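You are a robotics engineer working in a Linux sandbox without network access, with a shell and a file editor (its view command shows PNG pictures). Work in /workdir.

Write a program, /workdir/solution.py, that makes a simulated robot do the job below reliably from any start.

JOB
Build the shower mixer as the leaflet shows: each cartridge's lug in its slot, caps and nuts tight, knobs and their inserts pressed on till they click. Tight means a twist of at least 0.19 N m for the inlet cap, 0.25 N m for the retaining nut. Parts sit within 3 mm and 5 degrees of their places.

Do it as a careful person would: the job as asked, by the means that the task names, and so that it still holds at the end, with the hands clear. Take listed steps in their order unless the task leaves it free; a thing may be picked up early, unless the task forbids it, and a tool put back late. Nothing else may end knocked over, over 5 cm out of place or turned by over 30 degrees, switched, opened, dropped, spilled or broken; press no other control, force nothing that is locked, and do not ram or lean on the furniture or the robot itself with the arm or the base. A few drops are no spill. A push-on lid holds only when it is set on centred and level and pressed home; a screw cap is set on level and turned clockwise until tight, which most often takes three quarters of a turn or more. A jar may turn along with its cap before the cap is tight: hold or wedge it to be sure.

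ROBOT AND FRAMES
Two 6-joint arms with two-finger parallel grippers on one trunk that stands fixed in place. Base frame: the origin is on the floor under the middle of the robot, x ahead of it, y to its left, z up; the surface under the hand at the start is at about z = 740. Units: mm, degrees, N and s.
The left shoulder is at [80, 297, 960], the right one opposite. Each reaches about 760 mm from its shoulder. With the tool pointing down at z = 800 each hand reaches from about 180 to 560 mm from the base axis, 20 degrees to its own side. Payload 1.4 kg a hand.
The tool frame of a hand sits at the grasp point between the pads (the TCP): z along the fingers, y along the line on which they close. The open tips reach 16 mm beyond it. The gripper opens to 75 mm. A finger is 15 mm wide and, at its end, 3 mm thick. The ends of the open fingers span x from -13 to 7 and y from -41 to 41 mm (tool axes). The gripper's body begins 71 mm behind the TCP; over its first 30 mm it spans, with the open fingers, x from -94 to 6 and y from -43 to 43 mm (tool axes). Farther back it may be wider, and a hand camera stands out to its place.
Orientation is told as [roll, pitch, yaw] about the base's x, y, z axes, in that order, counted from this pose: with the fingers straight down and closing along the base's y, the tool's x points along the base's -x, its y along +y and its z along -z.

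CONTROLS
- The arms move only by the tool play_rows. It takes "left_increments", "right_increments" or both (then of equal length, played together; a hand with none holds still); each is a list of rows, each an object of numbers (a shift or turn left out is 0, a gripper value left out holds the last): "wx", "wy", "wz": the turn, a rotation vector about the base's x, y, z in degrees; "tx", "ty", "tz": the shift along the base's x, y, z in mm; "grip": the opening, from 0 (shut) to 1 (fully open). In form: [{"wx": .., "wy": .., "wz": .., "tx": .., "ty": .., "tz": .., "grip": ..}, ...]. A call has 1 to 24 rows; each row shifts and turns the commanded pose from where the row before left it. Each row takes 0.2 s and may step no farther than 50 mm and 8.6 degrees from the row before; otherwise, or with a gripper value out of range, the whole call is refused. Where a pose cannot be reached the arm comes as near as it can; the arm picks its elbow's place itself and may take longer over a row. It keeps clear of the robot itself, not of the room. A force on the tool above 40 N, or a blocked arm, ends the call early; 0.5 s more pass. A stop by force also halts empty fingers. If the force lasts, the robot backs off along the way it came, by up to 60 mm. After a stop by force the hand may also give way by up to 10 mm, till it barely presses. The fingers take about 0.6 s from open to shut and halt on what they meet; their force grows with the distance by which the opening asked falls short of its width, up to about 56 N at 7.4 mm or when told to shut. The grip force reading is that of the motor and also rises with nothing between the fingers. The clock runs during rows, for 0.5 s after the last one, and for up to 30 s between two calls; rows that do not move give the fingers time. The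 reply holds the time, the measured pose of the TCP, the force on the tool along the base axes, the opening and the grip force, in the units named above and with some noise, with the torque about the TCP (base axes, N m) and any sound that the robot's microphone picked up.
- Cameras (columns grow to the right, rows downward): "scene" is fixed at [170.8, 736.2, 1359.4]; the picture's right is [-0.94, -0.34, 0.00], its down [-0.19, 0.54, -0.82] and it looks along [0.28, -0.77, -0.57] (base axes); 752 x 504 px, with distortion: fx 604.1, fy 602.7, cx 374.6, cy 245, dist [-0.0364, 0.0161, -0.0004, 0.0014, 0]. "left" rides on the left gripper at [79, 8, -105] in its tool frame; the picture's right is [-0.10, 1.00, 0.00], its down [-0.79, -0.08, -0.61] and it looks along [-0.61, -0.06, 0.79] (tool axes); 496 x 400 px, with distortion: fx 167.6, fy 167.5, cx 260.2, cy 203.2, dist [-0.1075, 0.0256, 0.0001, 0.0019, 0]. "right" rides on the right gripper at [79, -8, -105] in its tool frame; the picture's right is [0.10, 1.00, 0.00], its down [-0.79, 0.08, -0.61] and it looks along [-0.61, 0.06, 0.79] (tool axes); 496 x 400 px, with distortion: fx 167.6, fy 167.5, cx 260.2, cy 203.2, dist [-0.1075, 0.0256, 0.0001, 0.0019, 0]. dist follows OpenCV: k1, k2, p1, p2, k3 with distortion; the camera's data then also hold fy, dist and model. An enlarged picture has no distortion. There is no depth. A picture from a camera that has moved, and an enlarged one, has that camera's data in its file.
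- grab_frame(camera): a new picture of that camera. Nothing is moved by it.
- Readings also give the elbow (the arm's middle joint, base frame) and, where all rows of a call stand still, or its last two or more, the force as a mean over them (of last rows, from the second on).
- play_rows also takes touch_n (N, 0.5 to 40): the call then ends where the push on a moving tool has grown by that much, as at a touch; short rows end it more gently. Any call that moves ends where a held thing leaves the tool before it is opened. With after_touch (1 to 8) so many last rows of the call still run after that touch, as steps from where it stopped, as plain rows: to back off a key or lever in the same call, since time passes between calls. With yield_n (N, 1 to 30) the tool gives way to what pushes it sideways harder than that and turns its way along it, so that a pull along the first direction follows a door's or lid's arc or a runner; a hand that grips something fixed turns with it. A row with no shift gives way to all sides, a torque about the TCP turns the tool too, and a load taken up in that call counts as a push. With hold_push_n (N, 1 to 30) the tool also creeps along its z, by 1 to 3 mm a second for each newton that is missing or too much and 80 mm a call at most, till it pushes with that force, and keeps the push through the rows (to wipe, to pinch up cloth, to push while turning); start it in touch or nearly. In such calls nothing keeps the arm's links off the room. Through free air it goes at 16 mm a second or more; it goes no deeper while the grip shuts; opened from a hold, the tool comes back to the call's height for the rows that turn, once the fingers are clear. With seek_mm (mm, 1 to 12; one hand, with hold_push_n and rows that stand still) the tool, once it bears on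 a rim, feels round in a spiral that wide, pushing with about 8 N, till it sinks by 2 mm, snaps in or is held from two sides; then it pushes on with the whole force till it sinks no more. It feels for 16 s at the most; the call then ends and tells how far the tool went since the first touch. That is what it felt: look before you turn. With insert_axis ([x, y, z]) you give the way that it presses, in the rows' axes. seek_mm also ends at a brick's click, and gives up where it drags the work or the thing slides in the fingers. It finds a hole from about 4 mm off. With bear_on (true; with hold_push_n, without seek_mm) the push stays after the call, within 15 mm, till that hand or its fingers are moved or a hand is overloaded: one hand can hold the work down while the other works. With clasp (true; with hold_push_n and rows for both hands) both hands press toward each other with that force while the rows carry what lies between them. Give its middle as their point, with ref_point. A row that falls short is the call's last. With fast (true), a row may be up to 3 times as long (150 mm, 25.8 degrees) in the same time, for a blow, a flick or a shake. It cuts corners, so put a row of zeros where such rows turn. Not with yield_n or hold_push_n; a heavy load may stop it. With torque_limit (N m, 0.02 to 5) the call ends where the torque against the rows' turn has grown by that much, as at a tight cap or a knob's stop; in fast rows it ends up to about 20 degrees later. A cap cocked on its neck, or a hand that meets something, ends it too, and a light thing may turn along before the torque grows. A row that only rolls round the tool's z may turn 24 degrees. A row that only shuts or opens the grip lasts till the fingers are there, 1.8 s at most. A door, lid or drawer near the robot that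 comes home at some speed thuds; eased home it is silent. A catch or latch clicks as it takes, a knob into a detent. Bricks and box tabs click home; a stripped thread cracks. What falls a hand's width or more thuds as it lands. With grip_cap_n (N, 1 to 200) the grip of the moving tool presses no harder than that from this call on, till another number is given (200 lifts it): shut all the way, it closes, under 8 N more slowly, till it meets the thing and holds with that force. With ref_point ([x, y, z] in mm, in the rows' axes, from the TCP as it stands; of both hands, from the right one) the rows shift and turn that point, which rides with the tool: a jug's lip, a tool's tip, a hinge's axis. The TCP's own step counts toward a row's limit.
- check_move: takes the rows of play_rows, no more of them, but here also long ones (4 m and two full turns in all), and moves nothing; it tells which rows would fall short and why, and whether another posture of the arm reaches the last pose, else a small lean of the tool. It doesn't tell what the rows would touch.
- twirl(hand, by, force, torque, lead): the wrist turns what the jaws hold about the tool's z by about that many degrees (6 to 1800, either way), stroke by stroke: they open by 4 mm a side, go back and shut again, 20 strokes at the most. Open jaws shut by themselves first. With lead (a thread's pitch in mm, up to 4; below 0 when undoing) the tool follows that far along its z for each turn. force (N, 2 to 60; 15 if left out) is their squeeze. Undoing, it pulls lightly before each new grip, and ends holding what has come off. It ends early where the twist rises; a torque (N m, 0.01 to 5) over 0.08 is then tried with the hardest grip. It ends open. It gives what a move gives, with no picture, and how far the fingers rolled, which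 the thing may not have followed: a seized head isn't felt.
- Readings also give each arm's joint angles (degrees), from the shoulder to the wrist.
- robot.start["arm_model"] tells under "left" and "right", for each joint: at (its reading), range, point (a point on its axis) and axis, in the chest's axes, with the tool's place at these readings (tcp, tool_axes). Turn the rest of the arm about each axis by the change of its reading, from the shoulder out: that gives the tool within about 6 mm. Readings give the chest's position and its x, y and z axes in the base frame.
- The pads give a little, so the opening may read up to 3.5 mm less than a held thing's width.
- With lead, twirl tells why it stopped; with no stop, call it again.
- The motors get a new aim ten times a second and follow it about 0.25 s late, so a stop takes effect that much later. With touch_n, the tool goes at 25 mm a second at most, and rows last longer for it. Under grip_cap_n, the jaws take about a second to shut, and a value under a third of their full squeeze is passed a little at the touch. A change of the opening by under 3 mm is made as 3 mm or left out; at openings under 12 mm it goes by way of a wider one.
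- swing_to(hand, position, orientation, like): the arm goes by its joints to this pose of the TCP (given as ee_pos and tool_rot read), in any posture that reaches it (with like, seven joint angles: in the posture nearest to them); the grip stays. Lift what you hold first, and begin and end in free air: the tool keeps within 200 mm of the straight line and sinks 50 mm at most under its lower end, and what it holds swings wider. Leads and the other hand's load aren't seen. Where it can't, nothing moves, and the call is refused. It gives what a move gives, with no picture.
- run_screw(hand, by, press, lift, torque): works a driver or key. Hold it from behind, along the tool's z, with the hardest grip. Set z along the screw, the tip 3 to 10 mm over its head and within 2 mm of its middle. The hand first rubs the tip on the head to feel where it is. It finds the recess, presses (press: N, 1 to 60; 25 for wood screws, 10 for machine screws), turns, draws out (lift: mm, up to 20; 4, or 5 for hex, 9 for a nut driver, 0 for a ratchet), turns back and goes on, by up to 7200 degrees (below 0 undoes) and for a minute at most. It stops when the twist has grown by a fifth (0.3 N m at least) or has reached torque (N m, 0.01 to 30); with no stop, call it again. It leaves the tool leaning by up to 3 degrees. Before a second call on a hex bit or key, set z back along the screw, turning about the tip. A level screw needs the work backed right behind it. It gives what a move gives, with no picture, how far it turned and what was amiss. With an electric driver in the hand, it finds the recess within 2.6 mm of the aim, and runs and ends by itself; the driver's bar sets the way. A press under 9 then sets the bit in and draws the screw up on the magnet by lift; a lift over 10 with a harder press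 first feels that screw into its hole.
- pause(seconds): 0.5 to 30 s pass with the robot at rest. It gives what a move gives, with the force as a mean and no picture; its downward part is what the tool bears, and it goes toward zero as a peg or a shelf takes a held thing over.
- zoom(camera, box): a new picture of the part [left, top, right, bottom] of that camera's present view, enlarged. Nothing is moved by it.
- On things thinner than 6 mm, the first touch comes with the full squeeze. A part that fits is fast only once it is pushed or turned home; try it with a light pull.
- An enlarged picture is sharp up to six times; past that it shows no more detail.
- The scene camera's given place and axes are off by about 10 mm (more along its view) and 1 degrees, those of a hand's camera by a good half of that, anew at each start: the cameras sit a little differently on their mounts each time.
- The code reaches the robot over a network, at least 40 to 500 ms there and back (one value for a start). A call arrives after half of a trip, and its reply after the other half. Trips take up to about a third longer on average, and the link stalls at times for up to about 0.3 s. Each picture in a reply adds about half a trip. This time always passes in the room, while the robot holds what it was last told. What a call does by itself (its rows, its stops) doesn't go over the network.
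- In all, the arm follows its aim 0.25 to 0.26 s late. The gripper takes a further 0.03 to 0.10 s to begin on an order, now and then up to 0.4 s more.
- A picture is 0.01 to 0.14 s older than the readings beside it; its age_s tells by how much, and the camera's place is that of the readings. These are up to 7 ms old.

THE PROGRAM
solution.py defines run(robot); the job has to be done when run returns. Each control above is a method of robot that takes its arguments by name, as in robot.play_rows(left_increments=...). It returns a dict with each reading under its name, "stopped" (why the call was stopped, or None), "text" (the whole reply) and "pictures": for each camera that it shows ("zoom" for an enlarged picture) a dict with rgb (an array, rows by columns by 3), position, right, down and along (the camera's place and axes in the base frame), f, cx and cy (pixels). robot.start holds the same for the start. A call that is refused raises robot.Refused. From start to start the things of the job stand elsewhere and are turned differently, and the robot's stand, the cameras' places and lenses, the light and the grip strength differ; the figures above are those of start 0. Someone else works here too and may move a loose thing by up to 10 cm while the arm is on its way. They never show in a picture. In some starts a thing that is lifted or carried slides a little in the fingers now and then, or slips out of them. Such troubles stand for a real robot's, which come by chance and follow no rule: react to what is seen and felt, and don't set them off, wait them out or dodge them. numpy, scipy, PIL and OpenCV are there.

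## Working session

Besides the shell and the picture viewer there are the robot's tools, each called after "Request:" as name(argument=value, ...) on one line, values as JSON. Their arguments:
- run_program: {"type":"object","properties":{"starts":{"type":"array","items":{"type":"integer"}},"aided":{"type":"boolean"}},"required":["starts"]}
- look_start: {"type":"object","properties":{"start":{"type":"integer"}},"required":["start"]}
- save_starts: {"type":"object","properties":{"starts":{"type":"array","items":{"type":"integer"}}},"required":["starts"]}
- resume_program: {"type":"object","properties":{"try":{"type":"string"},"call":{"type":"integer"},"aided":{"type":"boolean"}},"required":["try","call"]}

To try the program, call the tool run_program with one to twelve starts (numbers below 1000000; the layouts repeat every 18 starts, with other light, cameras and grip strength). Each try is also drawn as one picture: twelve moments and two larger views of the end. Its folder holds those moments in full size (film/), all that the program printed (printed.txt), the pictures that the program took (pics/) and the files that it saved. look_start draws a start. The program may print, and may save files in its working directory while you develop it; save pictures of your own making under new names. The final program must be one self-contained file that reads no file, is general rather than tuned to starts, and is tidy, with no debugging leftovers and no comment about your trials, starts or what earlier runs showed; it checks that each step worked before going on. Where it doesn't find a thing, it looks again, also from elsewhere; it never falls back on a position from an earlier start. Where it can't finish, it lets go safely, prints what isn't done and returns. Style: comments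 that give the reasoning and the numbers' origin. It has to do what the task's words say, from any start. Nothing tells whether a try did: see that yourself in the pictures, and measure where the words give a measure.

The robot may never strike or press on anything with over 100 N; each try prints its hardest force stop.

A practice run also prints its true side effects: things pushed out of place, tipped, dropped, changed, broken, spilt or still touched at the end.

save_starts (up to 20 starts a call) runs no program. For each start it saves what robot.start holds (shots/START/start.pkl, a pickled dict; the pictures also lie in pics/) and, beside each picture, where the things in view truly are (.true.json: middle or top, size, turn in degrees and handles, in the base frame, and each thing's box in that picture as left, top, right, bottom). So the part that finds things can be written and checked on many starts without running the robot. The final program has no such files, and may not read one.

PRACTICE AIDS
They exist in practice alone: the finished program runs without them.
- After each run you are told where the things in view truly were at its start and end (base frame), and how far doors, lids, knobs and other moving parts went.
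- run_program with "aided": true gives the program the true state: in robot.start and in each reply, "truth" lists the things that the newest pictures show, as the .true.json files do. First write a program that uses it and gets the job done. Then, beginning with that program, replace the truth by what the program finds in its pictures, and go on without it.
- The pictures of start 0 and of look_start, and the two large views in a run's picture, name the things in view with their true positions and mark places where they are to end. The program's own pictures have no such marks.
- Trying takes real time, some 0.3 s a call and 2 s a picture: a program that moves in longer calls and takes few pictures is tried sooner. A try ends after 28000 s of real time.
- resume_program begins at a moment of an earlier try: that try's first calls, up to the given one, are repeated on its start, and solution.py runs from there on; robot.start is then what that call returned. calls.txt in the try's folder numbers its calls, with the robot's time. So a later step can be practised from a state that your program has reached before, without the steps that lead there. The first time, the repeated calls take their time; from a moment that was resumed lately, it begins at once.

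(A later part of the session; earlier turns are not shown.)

```bash
cd /workdir; cat src/03_models.py src/04_hand.py
```

```text
# ---------------------------------------------------------------------------------------------
# The mixer, its parts and the gripper, as measured in the cameras' pictures.
#
# All work is planned in the frame of the mixer's body: the origin is on the table under its
# middle, x points away from the robot, y toward the hot (red) side and z up.
# ---------------------------------------------------------------------------------------------

INLET_Y, INLET_TOP, INLET_BORE = 94.0, 55.8, 8.6
SEAT_Y, SEAT_TOP = 37.0, 64.0
PIPE_CAP = np.array([-40.8, INLET_Y, 34.5])     # the red one; the blue one is its mirror image
WHOLE_BODY = corners_of((-50, -145, 0), (50, 145, 70))


def body_shape():
    body = Shape().box((-45.9, -135.8, 0), (49.3, 135.8, 15.8))
    body.box((-15, -109, 15.8), (15, 109, 22), edges=False)
    body.lathe([(9.95, -INLET_Y, INLET_Y)], at=(0, 0, PIPE_CAP[2]), axis=EY)
    for side in (1, -1):
        body.lathe([(13.4, 22, 50), (10.8, 50, INLET_TOP)], [(INLET_BORE, INLET_TOP)],
                   at=(0, side * INLET_Y, 0))
        body.lathe([(24.3, 26.7, 48.5), (18.85, 48.5, 56.4), (15.6, 56.4, SEAT_TOP)],
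                   [(13.7, SEAT_TOP)], at=(0, side * SEAT_Y, 0))
        pipe = (0, side * INLET_Y, PIPE_CAP[2])
        body.lathe([(8.3, -45.9, -36.2)], at=pipe, axis=EX)
        body.lathe([(8, -36.2, -24), (12, -24, 0)], at=pipe, axis=EX, edges=False)
    return body


def furniture_shape():
    """What stands round the work: the leaning leaflet, and the higher table on the left."""
    leaflet = [(x, y, z) for y in (-215, 215) for x, z in ((104, 0), (250, 270), (320, 0))]
    return Shape().block(np.array(leaflet, float)).box((-55, 360, 0), (600, 900, 195), edges=False)


def on_table(points, margin=0.0):
    """Whether points lie on the table's top, and neither under the body nor behind the leaflet."""
    x, y = points[..., 0], np.abs(points[..., 1])
    return ((x > -285 + margin) & (x < 190) & (y < 340 - margin)
            & ((np.abs(x - 2) > 48 + margin) | (y > 137 + margin))
            & ((x < 108 - margin) | (y > 205 + margin)))


class Kind:
    """A sort of part.

    steps: (radius, from, to) up its axis. marks: further circles (radius, at) that show.
    patch: a circle on it whose colour tells it from others, and colour: the ranges in which that
    patch's tints lie, over those of the table's wood. hold: how far above its foot the fingertips
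    end, which is as low as leaves free what has to go into its place.
    """

    def __init__(self, name, steps, marks, patch, colour, hold, squeeze=200):
        self.name, self.shape = name, Shape().lathe(steps, marks)
        self.radius, self.height = max(step[0] for step in steps), steps[-1][2]
        self.width = 2 * max(r for r, _, top in steps if top > hold)
        self.hold, self.squeeze, self.colour = hold, squeeze, np.array(colour)
        angles = np.arange(16)[:, None] * np.pi / 8
        self.patch = patch[0] * (np.cos(angles) * EX + np.sin(angles) * EY) + patch[1] * EZ

    @property
    def opening(self):
        return self.width + 16

    def likeness(self, tints):
        """From 0 to 1. Shadows change the brightness far more than the hue."""
        beyond = np.maximum(np.maximum(self.colour[:, 0] - tints, tints - self.colour[:, 1]), 0)
        return np.exp(-0.5 * ((beyond / (0.08, 0.08, 0.3)) ** 2).sum(-1))


BRASS = (-0.1, 0.25), (0.3, 0.65), (-0.6, 0.9)
BLUE = (-0.75, -0.28), (-0.95, -0.45), (-0.8, 0.2)
INSERT = [(8.5, 0, 7), (13, 7, 13.3), (10.4, 13.3, 15.8)]

# The thin plastic of valve and filter gets about half of the full squeeze.
VALVE = Kind("check valve", [(8, 0, 15)], [(5.5, 15), (8, 3.7), (8, 5.3)],
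             (3, 15), [(-1.2, -0.55), (0.1, 0.55), (-0.4, 0.4)], 8, squeeze=30)
FILTER = Kind("inlet filter", [(7.9, 0, 12.9), (6.6, 12.9, 14)], [],
              (3, 14), [(-0.28, -0.1), (-0.28, -0.1), (-0.5, 0.3)], 7.5, squeeze=30)
CAP = Kind("inlet cap", [(14.8, 0, 19.4)], [(14.8, 6.8)], (8, 19.4), BRASS, 7)
THERMOSTAT = Kind("thermostatic cartridge", [(13, 0, 37.5), (7.8, 37.5, 42), (4.9, 42, 80)],
                  [(13, 3.1), (13, 5), (13, 24), (13, 26)], (13, 31), BRASS, 50)
DIVERTER = Kind("diverter cartridge", [(13, 0, 26), (7.6, 26, 30.5), (4.9, 30.5, 68)],
                [(13, 4), (13, 5.7), (13, 13), (13, 14.7)], (13, 20), BLUE, 38)
NUT = Kind("retaining nut", [(19.2, 0, 12.7)], [(8.6, 12.7), (19.2, 6.7)], (14, 12.7), BRASS, 5)
RING = Kind("temperature stop ring", [(11.7, 0, 10.9)], [(6, 10.9)],
            (9, 10.9), [(-0.08, 0.15), (0.8, 1.8), (-0.1, 0.7)], 4)
SLEEVE = Kind("trim sleeve", [(24.5, 0, 25.8), (22.5, 25.8, 41.7)], [(20, 41.7)],
              (10, 41.7), [(-0.1, 0.1), (-0.1, 0.1), (-1.4, -0.4)], 28)
HEAT_KNOB = Kind("temperature knob", [(20.8, 0, 31.6)], [(10.4, 31.6), (20.8, 14.6), (20.8, 24.8)],
                 (15.5, 31.6), [(-0.25, 0.03), (-0.25, 0.03), (-0.45, 0.9)], 12)
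FLOW_KNOB = Kind("flow knob", [(20.8, 0, 26)], [(10.4, 26)],
                 (15.5, 26), [(-0.22, -0.04), (-0.22, -0.04), (-1.4, -0.75)], 10)
RED_INSERT = Kind("red knob insert", INSERT, [],
                  (6, 15.8), [(0.65, 1.2), (-0.2, 0.05), (-1.1, -0.3)], 7.5)
BLUE_INSERT = Kind("blue knob insert", INSERT, [], (6, 15.8), BLUE, 7.5)

# The plate mirrors anything, so it has no colour. It is too long to span and too wide to reach
# across, and is held by the web between its holes, with a finger in each.
PLATE = Kind("face plate", [(13.3, 0, 9)], [], (0, 9), [(-9, 9)] * 3, 5)
PLATE.shape, PLATE.radius = Shape().box((-30, -116, 0), (30, 116, 9)), 120
PLATE.shape.circles += [(np.array([0, y, 9]), EZ, 23.3) for y in (SEAT_Y, -SEAT_Y)]

# A finger, in the tool's frame but with y counted outward from its pad. The first six corners
# make the outline that its camera sees.
FINGER = np.array([(6.85, 20.6, -42.7), (7, 7.5, -11.3), (7, 2.7, 16), (7, -0.1, 16),
                   (-6.7, -0.1, 16), (-45.6, 1.7, -30), (-6.7, 2.7, 16), (7, 0, -71),
                   (7, 31, -60), (-80, 0, -71), (-80, 12, -71)])
FINGER_EDGES = np.array([(0, 1), (1, 2), (2, 6), (6, 5), (1, 5), (0, 5), (0, 8), (3, 4), (4, 5),
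                         (5, 9), (8, 10), (3, 7)])


def gripper_shape(width):
    """The gripper, opened to `width`, in the tool's frame."""
    gripper = Shape().box((-94, -60, -200), (12, 60, -62), edges=False)
    for side in (1, -1):
        corners = (FINGER + EY * width / 2) * (1, side, 1)
        gripper.block(corners[1:8]).block(corners[[0, 1, 5, 7, 8, 9, 10]])
        gripper.lines += list(zip(corners[:5], corners[1:6]))
    return gripper


def hand_balls(width):
    """The hand as balls (x, y, z, radius) in the tool's frame, to keep it clear of things.

    The camera's count 5 mm larger than they are, since its place on the hand is less sure.
    """
    finger = np.array([a + share * (b - a)
                       for a, b in FINGER[FINGER_EDGES]
                       for share in (0, 0.25, 0.5, 0.75)]) + EY * width / 2
    balls = [np.c_[finger * (1, side, 1), np.zeros(len(finger))] for side in (1, -1)]
    balls += [(x, y, -86, 19) for x in (-76, -44, -12) for y in (-26, 0, 26)]
    balls += [(-43, 0, -125, 33), (-43, 0, -170, 45), (-43, 0, -220, 50)]
    balls += [(10, 0, -128, 14), (35, 0, -124, 14), (60, 0, -120, 16), (86, 0, -114, 27)]
    return np.vstack(balls)


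# ---------------------------------------------------------------------------------------------
# A hand: what its readings truly mean, and how to get it somewhere.
# ---------------------------------------------------------------------------------------------

FULL_WIDTH = 75.0
ROW_SHIFT, ROW_TURN, CALL_ROWS = 45.0, 8.0, 24      # a little inside play_rows' limits
ROW_KEYS = ("tx", "ty", "tz", "wx", "wy", "wz")
# Turned faster than this a row, a joint swings on for seconds, by far more than it reads.
JOINT_STEP = 5.0
# How far each joint trails its command through friction, in degrees.
JOINT_LAG = np.array([0.24, 0.85, 0.5, 0.4, 0.45, 0.36])
# A rocking that overcomes that friction in all joints while the fingertips move little.
ROCKING = np.array([0.5, 1.3, -1.0, -0.8, 0.8, 0.8])
# The joints' stiffness in N m a degree (80 and 10 N m a radian), from their give under load.
STIFFNESS = np.radians([80, 80, 80, 10, 10, 10])
# The play in the joints, in degrees, and over how much joint travel it changes.
SLACK, SLACK_MEMORY = np.array([0.15, 0.2, 0.2, 0.3, 0.35, 0.35]), 15.0


class Trouble(Exception):
    """A step did not go as it should."""


def camera_of(picture):
    axes = np.array([picture["right"], picture["down"], picture["along"]]).T
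    return Pose(picture["position"], Rotation.from_matrix(axes).as_matrix())


class Hand:
    """One arm with its gripper and camera.

    The readings are off by centimetres and degrees, so a Kalman filter learns their errors from
    every look at something known: an offset, a sag under gravity and a slack for each joint,
    and where the robot stands in the body's frame. `tool` and all goals are in that frame.
    """

    def __init__(self, robot, side):
        self.robot, self.side = robot, side
        self.outward = 1 if side == "left" else -1
        self.lens, self.wood = robot.start["pictures"][side], np.zeros(3)
        self._read(robot.start)
        self.command, self.in_step = self.reading, False
        self.load, self.held = None, None       # the part in the fingers, and its pose in the tool
        self.given_mount = self.mount = self.reading.inverse() @ camera_of(self.lens)
        ranges = np.array(robot.start["arm_model"][side]["range"])[[0, 1, 3, 4, 5, 6]]
        self.limits = ranges - 90.0 * (np.arange(6) == 4)[:, None]
        self.stand = Pose((0, 0, -740))     # the base frame in the body's frame
        self.errors = np.zeros(24)
        self.slack_at = self.angles
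        self.doubt = self.first_doubt()

    def first_doubt(self):
        """The joints may be off by degrees, but together leave the fingertips within millimetres."""
        information = np.diag(1 / np.r_[[3.0] * 6, [0.6] * 6, SLACK, 25, 25, 3, 0.4, 0.4, 4] ** 2)
        for p, yaw, lean in (((350, 300, 950), 0, 0), ((550, 100, 800), -30, 30)):
            pose = Pose(p * np.array([1, self.outward, 1]), tool_axes(self.outward * yaw, lean))
            q = arm_angles(self.side, pose)
            slopes = np.array([self.true_tool(q, e / 100).p - self.true_tool(q).p
                               for e in np.eye(24)[:12]]) * 100
            information[:12, :12] += slopes @ slopes.T / 7.0 ** 2
        return np.linalg.inv(information)

    def _read(self, reply):
        side = self.side
        turn = Rotation.from_euler("xyz", reply[side + "_tool_rot"], degrees=True).as_matrix()
        self.reading = Pose(reply[side + "_ee_pos"], turn @ TOOL_DOWN)
        self.width = reply[side + "_width"]
        self.force = np.array(reply[side + "_wrist_force"])
        self.torque = np.array(reply[side + "_torque"])

    @property
    def angles(self):
        return arm_angles(self.side, self.reading)

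    # From readings to the truth and back.

    def _slack_kept(self, q):
        return np.exp(-np.abs(q - self.slack_at).max() / SLACK_MEMORY)

    def true_tool(self, q, errors=None):
        offset, sag, slack, stand = (self.errors if errors is None else errors).reshape(4, 6)
        points, axes, tool = arm_chain(self.side, q)
        # Rough weights in N (upper arm, forearm, wrist, hand) and how many joints carry each.
        loads = [((points[1] + points[2]) / 2, 10, 2), ((points[2] + points[3]) / 2, 10, 3),
                 (points[3], 4, 4), (points[4], 4, 5), (points[4] + 70 * tool.R[:, 2], 7, 6)]
        torque = np.zeros(6)
        for centre, weight, joints in loads:
            arm, axis = (centre - points[:joints]) / 1000, axes[:joints]
            torque[:joints] += weight * (arm[:, 0] * axis[:, 1] - arm[:, 1] * axis[:, 0])
        tool = arm_chain(self.side, q + offset + sag * torque + slack * self._slack_kept(q))[2]
        return (self.stand @ tool).moved(stand, np.zeros(3))

    @property
    def tool(self):
        return self.true_tool(self.angles)

    def angles_for(self, goal):
        """The joint readings at which the tool truly is at the goal."""
        to_base = self.stand.inverse()
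        reading = wanted = to_base @ goal
        for _ in range(3):
            q = arm_angles(self.side, reading)
            reading = arm_chain(self.side, q)[2] @ (to_base @ self.true_tool(q)).inverse() @ wanted
        return arm_angles(self.side, reading)

    def reaches(self, q, bend=18.0):
        """Whether the joints have room to rock there. A straighter elbow is hard to steer."""
        return (q[2] > ELBOW_STRAIGHT + bend
                and np.all((q > self.limits[:, 0] + 5) & (q < self.limits[:, 1] - 5)))

    def inward(self, point):
        """The level direction from a point toward the arm's foot."""
        return unit((self.stand(FOOT[self.side]) - point) * (1, 1, 0))

    def heading(self, point):
        """The tool's yaw at which it reaches straight out to a point."""
        x, y, _ = -self.inward(point)
        return np.degrees(np.arctan2(y, x))

    def within_reach(self, pose):
        """The pose, drawn toward the arm's foot as far as is needed to reach it."""
        for _ in range(100):
            if self.angles_for(pose)[2] > ELBOW_STRAIGHT + 16:
                break
            pose = pose.shifted(4 * self.inward(pose.p))
        return pose

    def carrying(self, foot, yaw):
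        """The tool's pose at which what it holds stands upright there."""
        return upright(foot, yaw) @ self.held.inverse()

    @property
    def load_pose(self):
        return self.tool @ self.held

    # Looking.

    def _zoom(self, local):
        """An enlarged picture that just holds these points, given in the camera's frame."""
        lens = self.lens
        flat = local[:, :2] / np.maximum(local[:, 2], 0.5 * np.abs(local[:, :2]).max(1))[:, None]
        r2 = (flat * flat).sum(1, keepdims=True)
        uv = lens["f"] * flat * (1 + lens["dist"][0] * r2 + lens["dist"][1] * r2 * r2)
        uv += (lens["cx"], lens["cy"])
        size = np.array(lens["rgb"].shape[1::-1])
        half = size / 2 * np.clip((np.ptp(uv, axis=0) / size).max(), 1 / 6, 1)
        middle = np.clip((uv.min(0) + uv.max(0)) / 2, half, size - half)
        box = [int(round(v)) for v in np.r_[middle - half, middle + half]]
        data = self.robot.zoom(camera=self.side, box=box)["pictures"]["zoom"]
        self.reading = camera_of(data) @ self.given_mount.inverse()
        fingers = Shape().add(gripper_shape(self.width), self.mount.inverse(), edges=False)
        return Picture(data, self.tool @ self.mount, fingers, self.wood)

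    def look(self, points):
        """A picture of these points, with its camera placed in the body's frame."""
        return self._zoom((self.tool @ self.mount).inverse()(points))

    def view_from(self, tool):
        """A blank picture with the camera's whole view from a pose, to judge what would show."""
        fingers = Shape().add(gripper_shape(self.width), self.mount.inverse(), edges=False)
        return Picture(self.lens, tool @ self.mount, fingers)

    def find_camera(self):
        """Finds how the camera sits on the gripper, from the outline of the fingers."""
        self.mount, covariance = self.given_mount, spread_of(7, 0.7)
        for width, reach in ((FULL_WIDTH, 62), (24.0, 34)):
            self.open(width)
            tips = corners_of((-10, -reach, -5), (20, reach, 30))
            picture = self._zoom(self.mount.inverse()(tips))
            picture.camera, picture.fingers = self.mount, Shape()
            fit = Fit([picture], gripper_shape(self.width), Pose(), covariance, self.mount.p)
            fit.search(5 if width == FULL_WIDTH else 1).refine((8, 5, 3, 2, 1.2))
            self.mount = fit.pose.inverse() @ self.mount
            covariance = np.linalg.inv(fit.prior + fit.information) + spread_of(0.3, 0.1)
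        self.open(FULL_WIDTH)
        log('camera', fit.support, self.given_mount.twist_to(self.mount))  #D
        return fit.support

    def sight(self, picture, shape, pose, pivot, own=0.0, tries=1, cover=None):
        """Fits a shape to a picture taken from where the hand is.

        `own` is the covariance of the shape's pose about the pivot; the camera's is added to it.
        """
        q = self.angles
        kept = np.ones(24)
        kept[12:18] = self._slack_kept(q)
        self.errors, self.doubt = self.errors * kept, self.doubt * np.outer(kept, kept)
        self.doubt[12:18, 12:18] += np.diag(SLACK ** 2 * (1 - kept[12:18] ** 2))
        self.slack_at = q
        # An error of the hand shows as the opposite twist of what it sees.
        tool, at = self.true_tool(q), Pose(pivot)
        slopes = 100 * np.array([at.twist_to(tool @ self.true_tool(q, self.errors + e / 100).inverse() @ at)
                                 for e in np.eye(24)]).T
        # Blur and highlights make a shape look turned, the more so from afar.
        distance = np.linalg.norm(at.p - picture.camera.p)
        covariance = slopes @ self.doubt @ slopes.T + own + spread_of(distance / 700, distance / 600)
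        fit = Fit([picture], shape, pose, covariance, at.p, cover)
        fit.gain = self.doubt @ slopes.T @ fit.prior
        return fit.search(tries).refine((7, 4, 2.5, 1.6, 1.1) if tries > 1 else (4, 2.5, 1.6, 1.1))

    def learn(self, fit):
        """Takes over the share of a fit's twist that is the hand's error. Gives the shape's pose."""
        before = self.tool
        left = np.linalg.inv(fit.prior + fit.information)
        self.errors = self.errors + fit.gain @ fit.twist
        self.doubt = self.doubt - fit.gain @ (fit.covariance - left) @ fit.gain.T
        change = self.tool @ before.inverse()
        for picture in fit.pictures:
            picture.camera = change @ picture.camera
        return change @ fit.pose

    # Moving.

    def play(self, commands=(), rest=0, **options):
        """Plays commanded base-frame poses, then rows that stand still. Gives why it stopped."""
        rows = []
        for command in commands:
            twist = self.command.twist_to(command)
            count = int(max(np.linalg.norm(twist[:3]) / ROW_SHIFT,
                            np.linalg.norm(twist[3:]) / ROW_TURN)) + 1
            rows += [dict(zip(ROW_KEYS, map(float, twist / count)))] * count
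            self.command = command
        return self.play_rows(rows + [{}] * rest, **options)

    def play_rows(self, rows, **options):
        for first in range(0, len(rows), CALL_ROWS):
            self.reply = self.robot.play_rows(
                **{self.side + "_increments": rows[first:first + CALL_ROWS]}, **options)
            self._read(self.reply)
            if self.reply["stopped"]:
                log('  STOP', self.side, self.reply["stopped"], self.force, self.torque)  #D
                self.command, self.in_step = self.reading, False
                return self.reply["stopped"]
        return None

    def play_angles(self, path, rest=0, **options):
        return self.play([arm_chain(self.side, q)[2] for q in path], rest, **options)

    def open(self, width, **options):
        self.play_rows([{"grip": float(np.clip(width / FULL_WIDTH, 0, 1))}], **options)

    def shut(self, kind):
        """Grips. The pads give a little, so the opening reads up to 3.5 mm less than the part."""
        self.play_rows([{"grip": 0.0}], grip_cap_n=kind.squeeze)
        return -5 < self.width - kind.width < 3

    def route(self, goals):
        """The tool's poses on a way through the goals that sweeps round the arm's foot."""
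        foot = self.stand(FOOT[self.side])
        poses, here = [], self.tool
        for goal in goals:
            a, b = here.p - foot, goal.p - foot
            sweep = wrap(np.degrees(np.arctan2(b[1], b[0]) - np.arctan2(a[1], a[0])))
            twist = here.twist_to(goal.moved(np.r_[0, 0, 0, 0, 0, -sweep], foot))
            whole = here.twist_to(goal)
            count = int(max(np.linalg.norm(whole[:3]) / 38, np.linalg.norm(whole[3:]) / 7)) + 1
            poses += [here.moved(share * twist).moved(np.r_[0, 0, 0, 0, 0, share * sweep], foot)
                      for share in np.arange(1, count + 1) / count]
            here = goal
        return poses

    def go(self, *goals, settle=False):
        """Moves through free air. To settle, it ends with a fading rocking of the joints, which
        leaves each in the middle of its friction, and so where it is told."""
        corners, path = [self.angles] + [self.angles_for(pose) for pose in self.route(goals)], []
        for a, b in zip(corners, corners[1:]):
            path += list(np.linspace(a, b, int(np.abs(b - a).max() / JOINT_STEP) + 2)[1:])
        if settle:
            path += [path[-1] + ROCKING * size * (-1) ** k
                     for k, size in enumerate(np.linspace(2, 0.2, 10))] + [path[-1]]
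        if self.play_angles(path, rest=1 if settle else 2):
            raise Trouble(f"the {self.side} arm was stopped on its way")
        if settle:
            # The command is not told, but now lies about a millimetre from the reading.
            log('   settled', self.command.twist_to(self.reading)[:3], self.in_step)  #D
            self.command = self.command.moved(
                self.command.twist_to(self.reading) * (0.4 if self.in_step else 1))
            self.in_step = True

    def follow(self, poses, **options):
        """Moves through close poses, each joint's command running ahead by its lag."""
        path = np.array([self.angles_for(pose) for pose in poses])
        ways = np.diff(path, axis=0) * min(len(path) - 1, 5)
        return self.play_angles(path[1:] + JOINT_LAG * np.clip(ways / 0.2, -1, 1), **options)

    def slide(self, goal, step=4.0, **options):
        """Moves straight and slowly."""
        here = self.tool
        twist = here.twist_to(goal)
        count = int(max(np.linalg.norm(twist[:3]) / step, np.linalg.norm(twist[3:]) / 7)) + 1
        return self.follow([here.moved(twist * k / count) for k in range(count + 1)], **options)

    def push(self, poses, force, point):
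        """Presses straight down at a point while the tool passes through the poses.

        A command far below would slide the soft arm sideways. Instead each joint is wound up by
        just the torque that this force asks of it. The force is taken off again within the call,
        since an arm that ends a call short of its command counts as blocked.
        """
        rise, fall = np.linspace(0, force, 7)[1:], np.linspace(force, 0, 5)[1:]
        poses = [poses[0]] * len(rise) + list(poses) + [poses[-1]] * len(fall)
        forces = np.r_[rise, [force] * (len(poses) - len(rise) - len(fall)), fall]
        path = []
        for pose, newtons in zip(poses, forces):
            q = self.angles_for(pose)
            points, axes, tool = arm_chain(self.side, q)
            to_base = tool @ pose.inverse()
            moments = np.cross((to_base(point) - points) / 1000, -newtons * to_base.R[:, 2])
            path.append(q + (axes * moments).sum(1) / STIFFNESS)
        return self.play_angles(path, rest=1)
```

```bash
cd /workdir; cat src/05_survey.py src/06_bench.py
```

```text
# ---------------------------------------------------------------------------------------------
# Finding the body and the loose parts.
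# ---------------------------------------------------------------------------------------------

def guess_body(picture):
    """The body's rough pose: a row of brass on a bare board, a red cap and a blue cap before it."""
    tints = picture.tints() - np.median(picture.tints(), axis=(0, 1))
    brass = np.clip(tints[..., 1] / 0.5, 0, 1)
    red = np.clip((tints[..., 0] - np.maximum(tints[..., 1], 0)) / 0.5, 0, 1)
    blue = np.clip(-tints[..., 0] / 0.5, 0, 1)
    brass, red, blue = (cv2.GaussianBlur(m, (0, 0), picture.f / 150) for m in (brass, red, blue))
    signs = [(brass, 1, [(0, y, 40) for y in np.linspace(-INLET_Y, INLET_Y, 11)]),
             (brass, -1, [(-40, y, 15) for y in (-60, 0, 60)] + [(0, -128, 15), (0, 128, 15)]),
             (red, 0.7, [PIPE_CAP]), (blue, 0.7, [PIPE_CAP * (1, -1, 1)])]
    grid = np.mgrid[400:700:4, -300:300:4, 0:1].reshape(3, -1).T
    best = (-np.inf, None)
    # The readings are still uncorrected here, so the height is in doubt too.
    for yaw, height in itertools.product(range(-24, 25, 4), (-30, 0, 30)):
        pose = Pose(height * EZ, rot(yaw * EZ))
        score = sum(weight * picture.sample(image, picture.pixels(pose(points)[:, None] + grid)).mean(0)
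                    for image, weight, points in signs)
        if score.max() > best[0]:
            best = (score.max(), pose.shifted(grid[score.argmax()]))
    score, pose = best
    ray = pose(30 * EZ) - picture.camera.p
    return score, pose.shifted(-ray * pose.p[2] / ray[2])


def find_body(hand):
    """Makes the body's frame the hand's frame. Tells whether the body was found."""
    picture = hand.look(corners_of((460, -240, 30), (620, 200, 30)))
    score, pose = guess_body(picture)
    if score < 0.7:
        return False
    hand.stand = pose.inverse() @ hand.stand
    body = body_shape()
    for tries in (5, 1):
        picture = hand.look(WHOLE_BODY)
        fit = hand.sight(picture, body, Pose(), 35 * EZ, tries=tries)
        hand.learn(fit)
    log('body', score, pose.p, fit.support)  #D
    return fit.support > 0.4


class Part:
    """A part and where it is."""

    def __init__(self, kind, pose):
        self.kind, self.pose = kind, pose

    def box(self, margin=0.0):
        """The corners of a box round it, to aim a picture at."""
        half = np.array([30, 116] if self.kind is PLATE else [self.kind.radius] * 2) + margin
        return self.pose(corners_of(np.r_[-half, 0], np.r_[half, self.kind.height]))


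def shape_of(parts, edges=True):
    shape = Shape()
    for part in parts:
        shape.add(part.kind.shape, part.pose, edges)
    return shape


def on_foot(pose):
    """The pose, set exactly upright on the table."""
    return upright(pose.p * (1, 1, 0), yaw_of(pose))


SURE = 0.42     # a part's own edges rate 0.5 to 0.8; knots, shadows and other parts mostly less


def share_shown(picture, part, cover):
    eye = picture.camera.p
    points = part.pose(part.kind.shape.edges(part.pose.inverse()(eye), 3)[0])
    return np.mean(picture.shows(points) & ~cover.hides(points, eye))


def in_view(picture, part, cover):
    """Whether enough of the part shows, and finely enough, to judge it."""
    return (share_shown(picture, part, cover) > (0.45 if part.kind is PLATE else 0.7)
            and picture.detail(part.pose.p) > 1.0)


def colour_match(picture, part, cover):
    eye, kind = picture.camera.p, part.kind
    points = part.pose(kind.patch[~kind.shape.hides(kind.patch, part.pose.inverse()(eye))])
    points = points[picture.shows(points) & ~cover.hides(points, eye)]
    if kind is PLATE or len(points) == 0:
        return float(kind is PLATE)
    return kind.likeness(np.median(picture.tints_at(points), axis=0))


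def rate(picture, part, cover, doubt=2.0):
    """How sure it is that the part stands about there, by edges and colour, and just where."""
    fit = Fit([picture], part.kind.shape, part.pose, spread_of((doubt, doubt, 0.5), (0.5, 0.5, 2)),
              part.pose.p, cover).search().refine((2.5, 1.6, 1.1))
    return fit.support * colour_match(picture, Part(part.kind, fit.pose), cover), on_foot(fit.pose)


def likely_spots(picture, kind, shape):
    """The three places on the table where the shape's edges show best, the colour being right."""
    cell, eye, found = 30, picture.camera.p, []
    centres = np.mgrid[-270:190:cell, -330:331:cell, 0:1].reshape(3, -1).T.astype(float)
    shifts = np.mgrid[-cell / 2:cell / 2:1.5, -cell / 2:cell / 2:1.5, 0:1].reshape(3, -1).T
    for centre in centres[picture.shows(centres + kind.height / 2 * EZ, -30)]:
        spots = centre + shifts
        patches = spots + kind.patch[np.argmax(kind.patch @ (eye - centre))]
        fits = on_table(spots, 6) & (kind.likeness(picture.tints_at(patches)) > 0.3)
        if fits.any() and picture.detail(centre) > 1.0:
            points, tangents = shape.edges(eye - centre, 4)
            scores = picture.place_scores(points + centre, tangents, shifts[fits])
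            found.append((scores.max(), spots[fits][scores.argmax()]))
    spots = []
    for score, spot in sorted(found, key=lambda entry: -entry[0]):
        if score > 0.25 and all(np.linalg.norm(spot - other) > 12 for other in spots):
            spots.append(spot)
    return spots[:3]


def likely_poses(picture, kind):
    if kind is not PLATE:
        return [Pose(spot) for spot in likely_spots(picture, kind, kind.shape)]
    # Find one of the plate's holes, then turn the plate about it till the rest fits too.
    hole = Shape()
    hole.circles.append((PLATE.height * EZ, EZ, PLATE.shape.circles[0][2]))
    points, tangents = PLATE.shape.edges(1e4 * EZ, 6)
    best = []
    for spot in likely_spots(picture, PLATE, hole)[:2]:
        poses = [upright(spot, yaw) @ Pose(SEAT_Y * EY) for yaw in np.arange(0, 360, 1.5)]
        scores = [picture.place_scores(pose(points), tangents @ pose.R.T, np.zeros((1, 3)))[0]
                  for pose in poses]
        best.append(poses[int(np.argmax(scores))])
    return best


def identify(pictures, wanted, known, cover):
    """Finds parts of the kinds wanted standing on the table, beside those that are known.

    A template also fits pieces of other things, but seldom from two sides. So each candidate is
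    rated in all pictures that show it, and of two rivals the one that explains more edges wins.
    """
    rated = []
    for picture, kind in itertools.product(pictures, dict.fromkeys(wanted)):
        for pose in likely_poses(picture, kind):
            part = Part(kind, pose)
            if (any(other.kind is kind and np.linalg.norm(other.pose.p - pose.p) < 5
                    for _, other, _ in rated) or not in_view(picture, part, cover)):
                continue
            sure, part.pose = rate(picture, part, cover)
            if sure > SURE:
                views = [(view.detail(pose.p) ** 2, rate(view, part, cover, 3)[0])
                         for view in pictures if view is not picture and in_view(view, part, cover)]
                weights, rates = zip((picture.detail(pose.p) ** 2, sure), *views)
                sure = np.average(rates, weights=weights)
                length = len(kind.shape.edges(picture.camera.p - pose.p, 2)[0])
                rated.append(((sure - SURE + 0.08) * np.sqrt(length), part, picture.camera.p))
                part.sure = sure  #D
    chosen, wanted = [], list(wanted)
    for evidence, part, eye in sorted(rated, key=lambda entry: -entry[0]):
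        others = shape_of(known + chosen)
        room = 10 if part.kind is PLATE else part.kind.radius - 3
        if (evidence > 0 and part.kind in wanted and others.distance(part.pose([4 * EZ]))[0] > room
                and not others.hides(part.pose([part.kind.patch.mean(0)]), eye)[0]):
            chosen.append(part)
            wanted.remove(part.kind)
    return chosen


# ---------------------------------------------------------------------------------------------
# The bench: what stands where, and how the hands get about between it.
# ---------------------------------------------------------------------------------------------

# The left hand's views of its half of the table: TCP, yaw, lean, and the tiles (x, x, y, y) that
# are enlarged, each to about two pixels a millimetre. The last view sees behind the body.
VIEWS = [((-215, 165, 200), -8, 18, [(-280, -130, -25, 170), (-280, -130, 145, 335),
                                     (-160, -25, -25, 170), (-160, -25, 145, 335)]),
         ((-90, 225, 190), -5, 28, [(-60, 60, 130, 335), (30, 160, 130, 335)]),
         ((35, 70, 190), -45, 26, [(45, 115, -35, 150)])]
LEANS = (30, 25, 35, 20, 40, 15, 44, 47)    # beyond 47 degrees the camera is lower than the tips
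CRUISE = 95         # what travels stays this high: over the tallest part, wherever that is put


def grasp_pose(foot, hold, yaw, lean):
    """The tool with its lowest corner `hold` above a part's foot and just short of its axis."""
    axes = tool_axes(yaw, lean)
    short = np.clip(1.7 / np.tan(np.radians(lean)), 3, 7)
    return Pose(foot + hold * EZ - short * rot(yaw * EZ)[:, 0] - axes @ (7, 0, 16), axes)


def room_for(balls, tool, obstacles):
    """The least gap between the hand and the obstacles."""
    return (obstacles.distance(tool(balls[:, :3])) - balls[:, 3]).min()


class Bench:
    def __init__(self, robot):
        self.hands = [Hand(robot, side) for side in ("left", "right")]
        self.loose, self.fitted = [], []
        self.busy = None        # the one hand that is not parked

    def mixer(self):
        return body_shape().add(shape_of(self.fitted))

    def obstacles(self, but=()):
        loose = shape_of(part for part in self.loose if part not in but)
        return furniture_shape().add(self.mixer()).add(loose)

    def cover_for(self, part):
        """What may hide a loose part."""
        return self.mixer().add(shape_of(other for other in self.loose if other is not part))

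    # Getting about.

    def use(self, hand):
        """One hand works at a time; the other waits beside the robot."""
        if self.busy not in (None, hand):
            self.park(self.busy)
        self.busy = hand

    def park(self, hand):
        self.travel(hand, Pose(hand.stand((290, hand.outward * 380, 1010)), tool_axes(0, 20)))
        self.busy = None

    def travel(self, hand, goal, settle=False):
        """Goes straight up, across at the least height that clears everything, and down."""
        self.use(hand)
        balls, obstacles, start = hand_balls(hand.width), self.obstacles(), hand.tool
        if hand.load:
            points = hand.held(hand.load.kind.shape.edges(-1e4 * EZ + EX, 12)[0])
            balls = np.vstack([balls, np.c_[points, np.zeros(len(points))]])

        def raised(pose, height):
            lowest = (pose(balls[:, :3])[:, 2] - balls[:, 3]).min()
            return hand.within_reach(pose.shifted(max(0, height - lowest) * EZ))

        for height in range(CRUISE, 260, 15):
            goals = [raised(start, height), raised(goal, height)]
            way = hand.route(goals)[len(hand.route(goals[:1])) - 1:]
            way += [a.moved(a.twist_to(b) / 2) for a, b in zip(way, way[1:])]
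            if min(room_for(balls, pose, obstacles) for pose in way) > 12:
                break
        hand.go(*goals, goal, settle=settle)

    def rise(self, hand, by):
        hand.slide(hand.within_reach(hand.tool.shifted(by * EZ)), step=8)

    # Looking.

    def fix(self, hand, points=WHOLE_BODY, cover=None):
        """Corrects the hand's errors by a look at the mixer. Gives the picture."""
        doubt = hand.doubt
        for tries, more_doubt in ((1, 0), (3, 0.05), (5, 0.5)):
            points = points if tries == 1 else WHOLE_BODY
            hand.doubt = hand.doubt + more_doubt * hand.first_doubt()
            picture = hand.look(points)
            fit = hand.sight(picture, self.mixer(), Pose(), points.mean(0), tries=tries, cover=cover)
            log(' fix', hand.side, fit.support, fit.count, fit.twist)  #D
            if fit.support > SURE and fit.count > 100:
                hand.learn(fit)
                return picture
            snap(picture, [(self.mixer(), fit.pose)], 'POOR FIX')  #D
        hand.doubt = doubt
        raise Trouble("the mixer was not seen where it should be")

    def get_ready(self):
        """Finds each camera's place on its hand, and the mixer."""
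        for hand in self.hands:
            hand.go(Pose((290, hand.outward * 380, 270), tool_axes(0, 20)))
        for hand in self.hands:
            self.use(hand)
            for y, yaw in ((120, -8), (190, -25), (60, 5)):
                hand.stand, hand.errors = Pose((0, 0, -740)), np.zeros(24)
                hand.doubt = hand.first_doubt()
                hand.go(Pose((255, hand.outward * y, 265), tool_axes(hand.outward * yaw, 32)))
                if hand.find_camera() > 0.6 and find_body(hand):
                    break
            else:
                raise Trouble("the mixer's body was not found")
            yield hand

    def scan(self, hand, shift=(0, 0, 0)):
        """Pictures of the hand's half of the table."""
        mirror, pictures = np.array([1, hand.outward, 1]), []
        hand.open(FULL_WIDTH)
        for p, yaw, lean, tiles in VIEWS:
            view = Pose((p + np.array(shift)) * mirror, tool_axes(hand.outward * yaw, lean))
            self.travel(hand, hand.within_reach(self.off_the_robot(hand, view)))
            self.fix(hand)
            pictures += [hand.look(corners_of((x0, y0, 15), (x1, y1, 15)) * mirror)
                         for x0, x1, y0, y1 in tiles]
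        grid = np.mgrid[-270:100:8, -330:330:8, 0:1].reshape(3, -1).T.astype(float)
        tints = [view.tints_at(grid[on_table(grid) & view.shows(grid)]) for view in pictures[:4]]
        hand.wood = hand.wood + np.median(np.vstack(tints), axis=0)
        for picture in pictures:
            picture.wood = hand.wood
            stash(picture, hand, 'scan')  #D
        return pictures

    @staticmethod
    def off_the_robot(hand, pose):
        """The pose, pushed out as far as keeps the hand's camera off its own shoulder."""
        gap = np.linalg.norm((pose.p - hand.stand(FOOT[hand.side]))[:2])
        return pose.shifted(-max(0, 265 - gap) * hand.inward(pose.p))

    def missing(self):
        """The kinds of the parts that are neither fitted nor known to be on the table."""
        kinds = [step.kind for step in STEPS]
        for part in self.loose + self.fitted + [hand.load for hand in self.hands if hand.load]:
            kinds.remove(part.kind)
        return kinds

    def take_stock(self, pictures):
        found = identify(pictures, self.missing(), self.loose, self.mixer())
        self.loose += found
        log('found', [(p.kind.name, round(float(p.sure), 2), p.pose.p[:2].round().tolist()) for p in found], 'missing', [k.name for k in self.missing()])  #D

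    def look_for(self, kind):
        """Goes over the whole table again, each time from other places, till such a part shows."""
        for shift in ((0, 0, 0), (30, -45, 25), (-20, 40, -15)):
            for hand in sorted(self.hands, key=lambda hand: hand is not self.busy):
                self.take_stock(self.scan(hand, shift))
                if any(part.kind is kind for part in self.loose):
                    return
        raise Trouble(f"no {kind.name} was found")

    def vantage(self, hand, part, yaw):
        """A pose from which a loose part shows: the way the hand will come, or else steeper."""
        foot, heading = part.pose.p, hand.heading(part.pose.p)
        poses = [grasp_pose(foot - 50 * rot(yaw * EZ)[:, 0], 115, yaw, 30)]
        poses += [grasp_pose(foot, height, heading + turn, 22)
                  for height in (150, 210) for turn in (0, 30, -30)]
        poses = [hand.within_reach(self.off_the_robot(hand, pose)) for pose in poses]
        balls, obstacles = hand_balls(hand.width), self.obstacles()
        return max(poses, key=lambda pose: (
            room_for(balls, pose, obstacles) > 15,
            min(share_shown(hand.view_from(pose), part, self.cover_for(part)), 0.85)))

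    def review(self, hand, around):
        """Checks the loose parts near a point and follows up any that someone has moved.

        Tells whether all are where they were.
        """
        if hand.view_from(hand.tool).shows(np.linspace(-100 * EY, 100 * EY) + 50 * EZ).mean() > 0.6:
            self.fix(hand, cover=shape_of(self.loose, edges=False))
        picture = hand.look(around + corners_of((-110, -115, 10), (90, 115, 30)))
        stash(picture, hand, 'review')  #D
        gone = []
        for part in self.loose:
            cover = self.cover_for(part)
            if in_view(picture, part, cover):
                sure, pose = rate(picture, part, cover, 4)
                if sure > SURE - 0.08:
                    part.pose = pose
                else:
                    log('  gone?', part.kind.name, sure, part.pose.p)  #D
                    gone.append(part)
        stayed = [part for part in self.loose if part not in gone]
        found = identify([picture], [part.kind for part in gone] + self.missing(), stayed, self.mixer())
        for new in found:
            twins = [part for part in gone if part.kind is new.kind]
            log('  seen anew', new.kind.name, new.sure, new.pose.p)  #D
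            if twins:
                gone.remove(twins[0])
                twins[0].pose = new.pose
            else:
                self.loose.append(new)
        return not found

    # Choosing how to stand the hand.

    @staticmethod
    def strain(hand, tool, balls, obstacles):
        """How awkward a pose is: tight, near the end of the reach, or with the wrist twisted."""
        q = hand.angles_for(tool)
        if not hand.reaches(q):
            return np.inf
        # The robot's own platform ends at x = 160, between 845 and 895 above the floor.
        platform = Shape().box((-200, -450, 845), (160, 450, 895))
        room = min(room_for(balls, tool, obstacles),
                   room_for(balls, hand.stand.inverse() @ tool, platform))
        if room < 1.5:
            return np.inf
        return (6 * np.exp(-room / 4) + 2 * np.exp((ELBOW_STRAIGHT + 18 - q[2]) / 10)
                + (q[4] / 30) ** 2 + (q[5] / 50) ** 2)

    def best_yaw(self, hand, lean, kind, pose, obstacles):
        """The least strain with which the hand holds such a part at a pose, and at what yaw."""
        heading, balls = hand.heading(pose.p), hand_balls(kind.opening)
        if kind is PLATE:
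            yaws = [heading + wrap(2 * (yaw_of(pose) - heading)) / 2]
        else:
            yaws = heading + np.array([0, -10, 10, -20, 20, -32, 32, -45, 45, -60, 60, -75, 75])
        if not hand.reaches(hand.angles_for(grasp_pose(pose.p, kind.hold, heading, lean))):
            return np.inf, heading
        best = (np.inf, heading)
        for yaw in yaws:
            tool = grasp_pose(pose.p, kind.hold, yaw, lean)
            best = min(best, (self.strain(hand, tool, balls, obstacles), yaw))
            if best[0] < 0.7:
                break
        return best

    def plan_move(self, part, goal, but=()):
        """The easiest way for one hand to take a part to a pose. A part stays upright, so the
        hand leans the same at both ends."""
        obstacles = self.obstacles([part, *but])
        best = Move(np.inf, part, None, 0, 0, 0)
        for lean, hand in itertools.product(LEANS, self.hands):
            strain = ((lean - 30) / 10) ** 2
            if strain < best.strain:
                there, last = self.best_yaw(hand, lean, part.kind, goal, obstacles)
                if strain + there < best.strain:
                    here, first = self.best_yaw(hand, lean, part.kind, part.pose, obstacles)
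                    if strain + there + here < best.strain:
                        best = Move(strain + there + here, part, hand, lean, first, last)
        return best

    def plan_shift(self, part, goal=None):
        """A move to a free spot in front of the body, from where the goal is within easy reach."""
        obstacles, kind = self.obstacles([part]), part.kind
        spots = np.mgrid[-240:-70:15, -270:271:15, 0:1].reshape(3, -1).T.astype(float)
        ends = [y * EY for y in (-90, -45, 0, 45, 90)] if kind is PLATE else [np.zeros(3)]
        free = np.min([obstacles.distance(spots + end + 5 * EZ) for end in ends], axis=0)
        free -= 40 if kind is PLATE else kind.radius
        between = np.mean([hand.stand((400, 0, 740)) for hand in self.hands], axis=0)
        merit = np.minimum(free, 35) - np.linalg.norm(spots - between, axis=1) / 10
        merit[(free < 12) | (np.linalg.norm(spots - part.pose.p, axis=1) < 50)] = -np.inf
        best = (np.inf, None, None)
        for _ in range(5):
            spot = spots[merit.argmax()]
            if merit.max() == -np.inf or best[0] < 6:
                break
            merit[np.linalg.norm(spots - spot, axis=1) < 45] = -np.inf
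            move = self.plan_move(part, Pose(spot))
            strain = move.strain
            if goal and strain < np.inf:
                strain += self.plan_move(Part(kind, Pose(spot)), goal, [part]).strain
            if strain < best[0]:
                best = (strain, move, spot)
        return best

    def plan_turning(self, part):
        """The hand, its lean and the yaws that give the longest easy stroke round a part."""
        balls, obstacles, best = hand_balls(part.kind.opening), self.obstacles(), (-np.inf,)
        for lean, hand in itertools.product(LEANS, self.hands):
            yaws = [hand.heading(part.pose.p)] * 2
            for end, step in enumerate((5, -5)):
                for yaw in yaws[end] + step * np.arange(11):
                    tool = grasp_pose(part.pose.p, part.kind.hold, yaw, lean)
                    if self.strain(hand, tool, balls, obstacles) > 6:
                        break
                    yaws[end] = yaw
            merit = yaws[0] - yaws[1] - 1.5 * abs(lean - 30) + (hand is self.busy)
            if yaws[0] > yaws[1] and merit > best[0]:
                best = (merit, hand, lean, *yaws)
        if len(best) == 1:
            raise Trouble(f"no hand has room to turn the {part.kind.name}")
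        return best[1:]


Move = namedtuple("Move", "strain part hand lean first last")      # first, last: the tool's yaws
```

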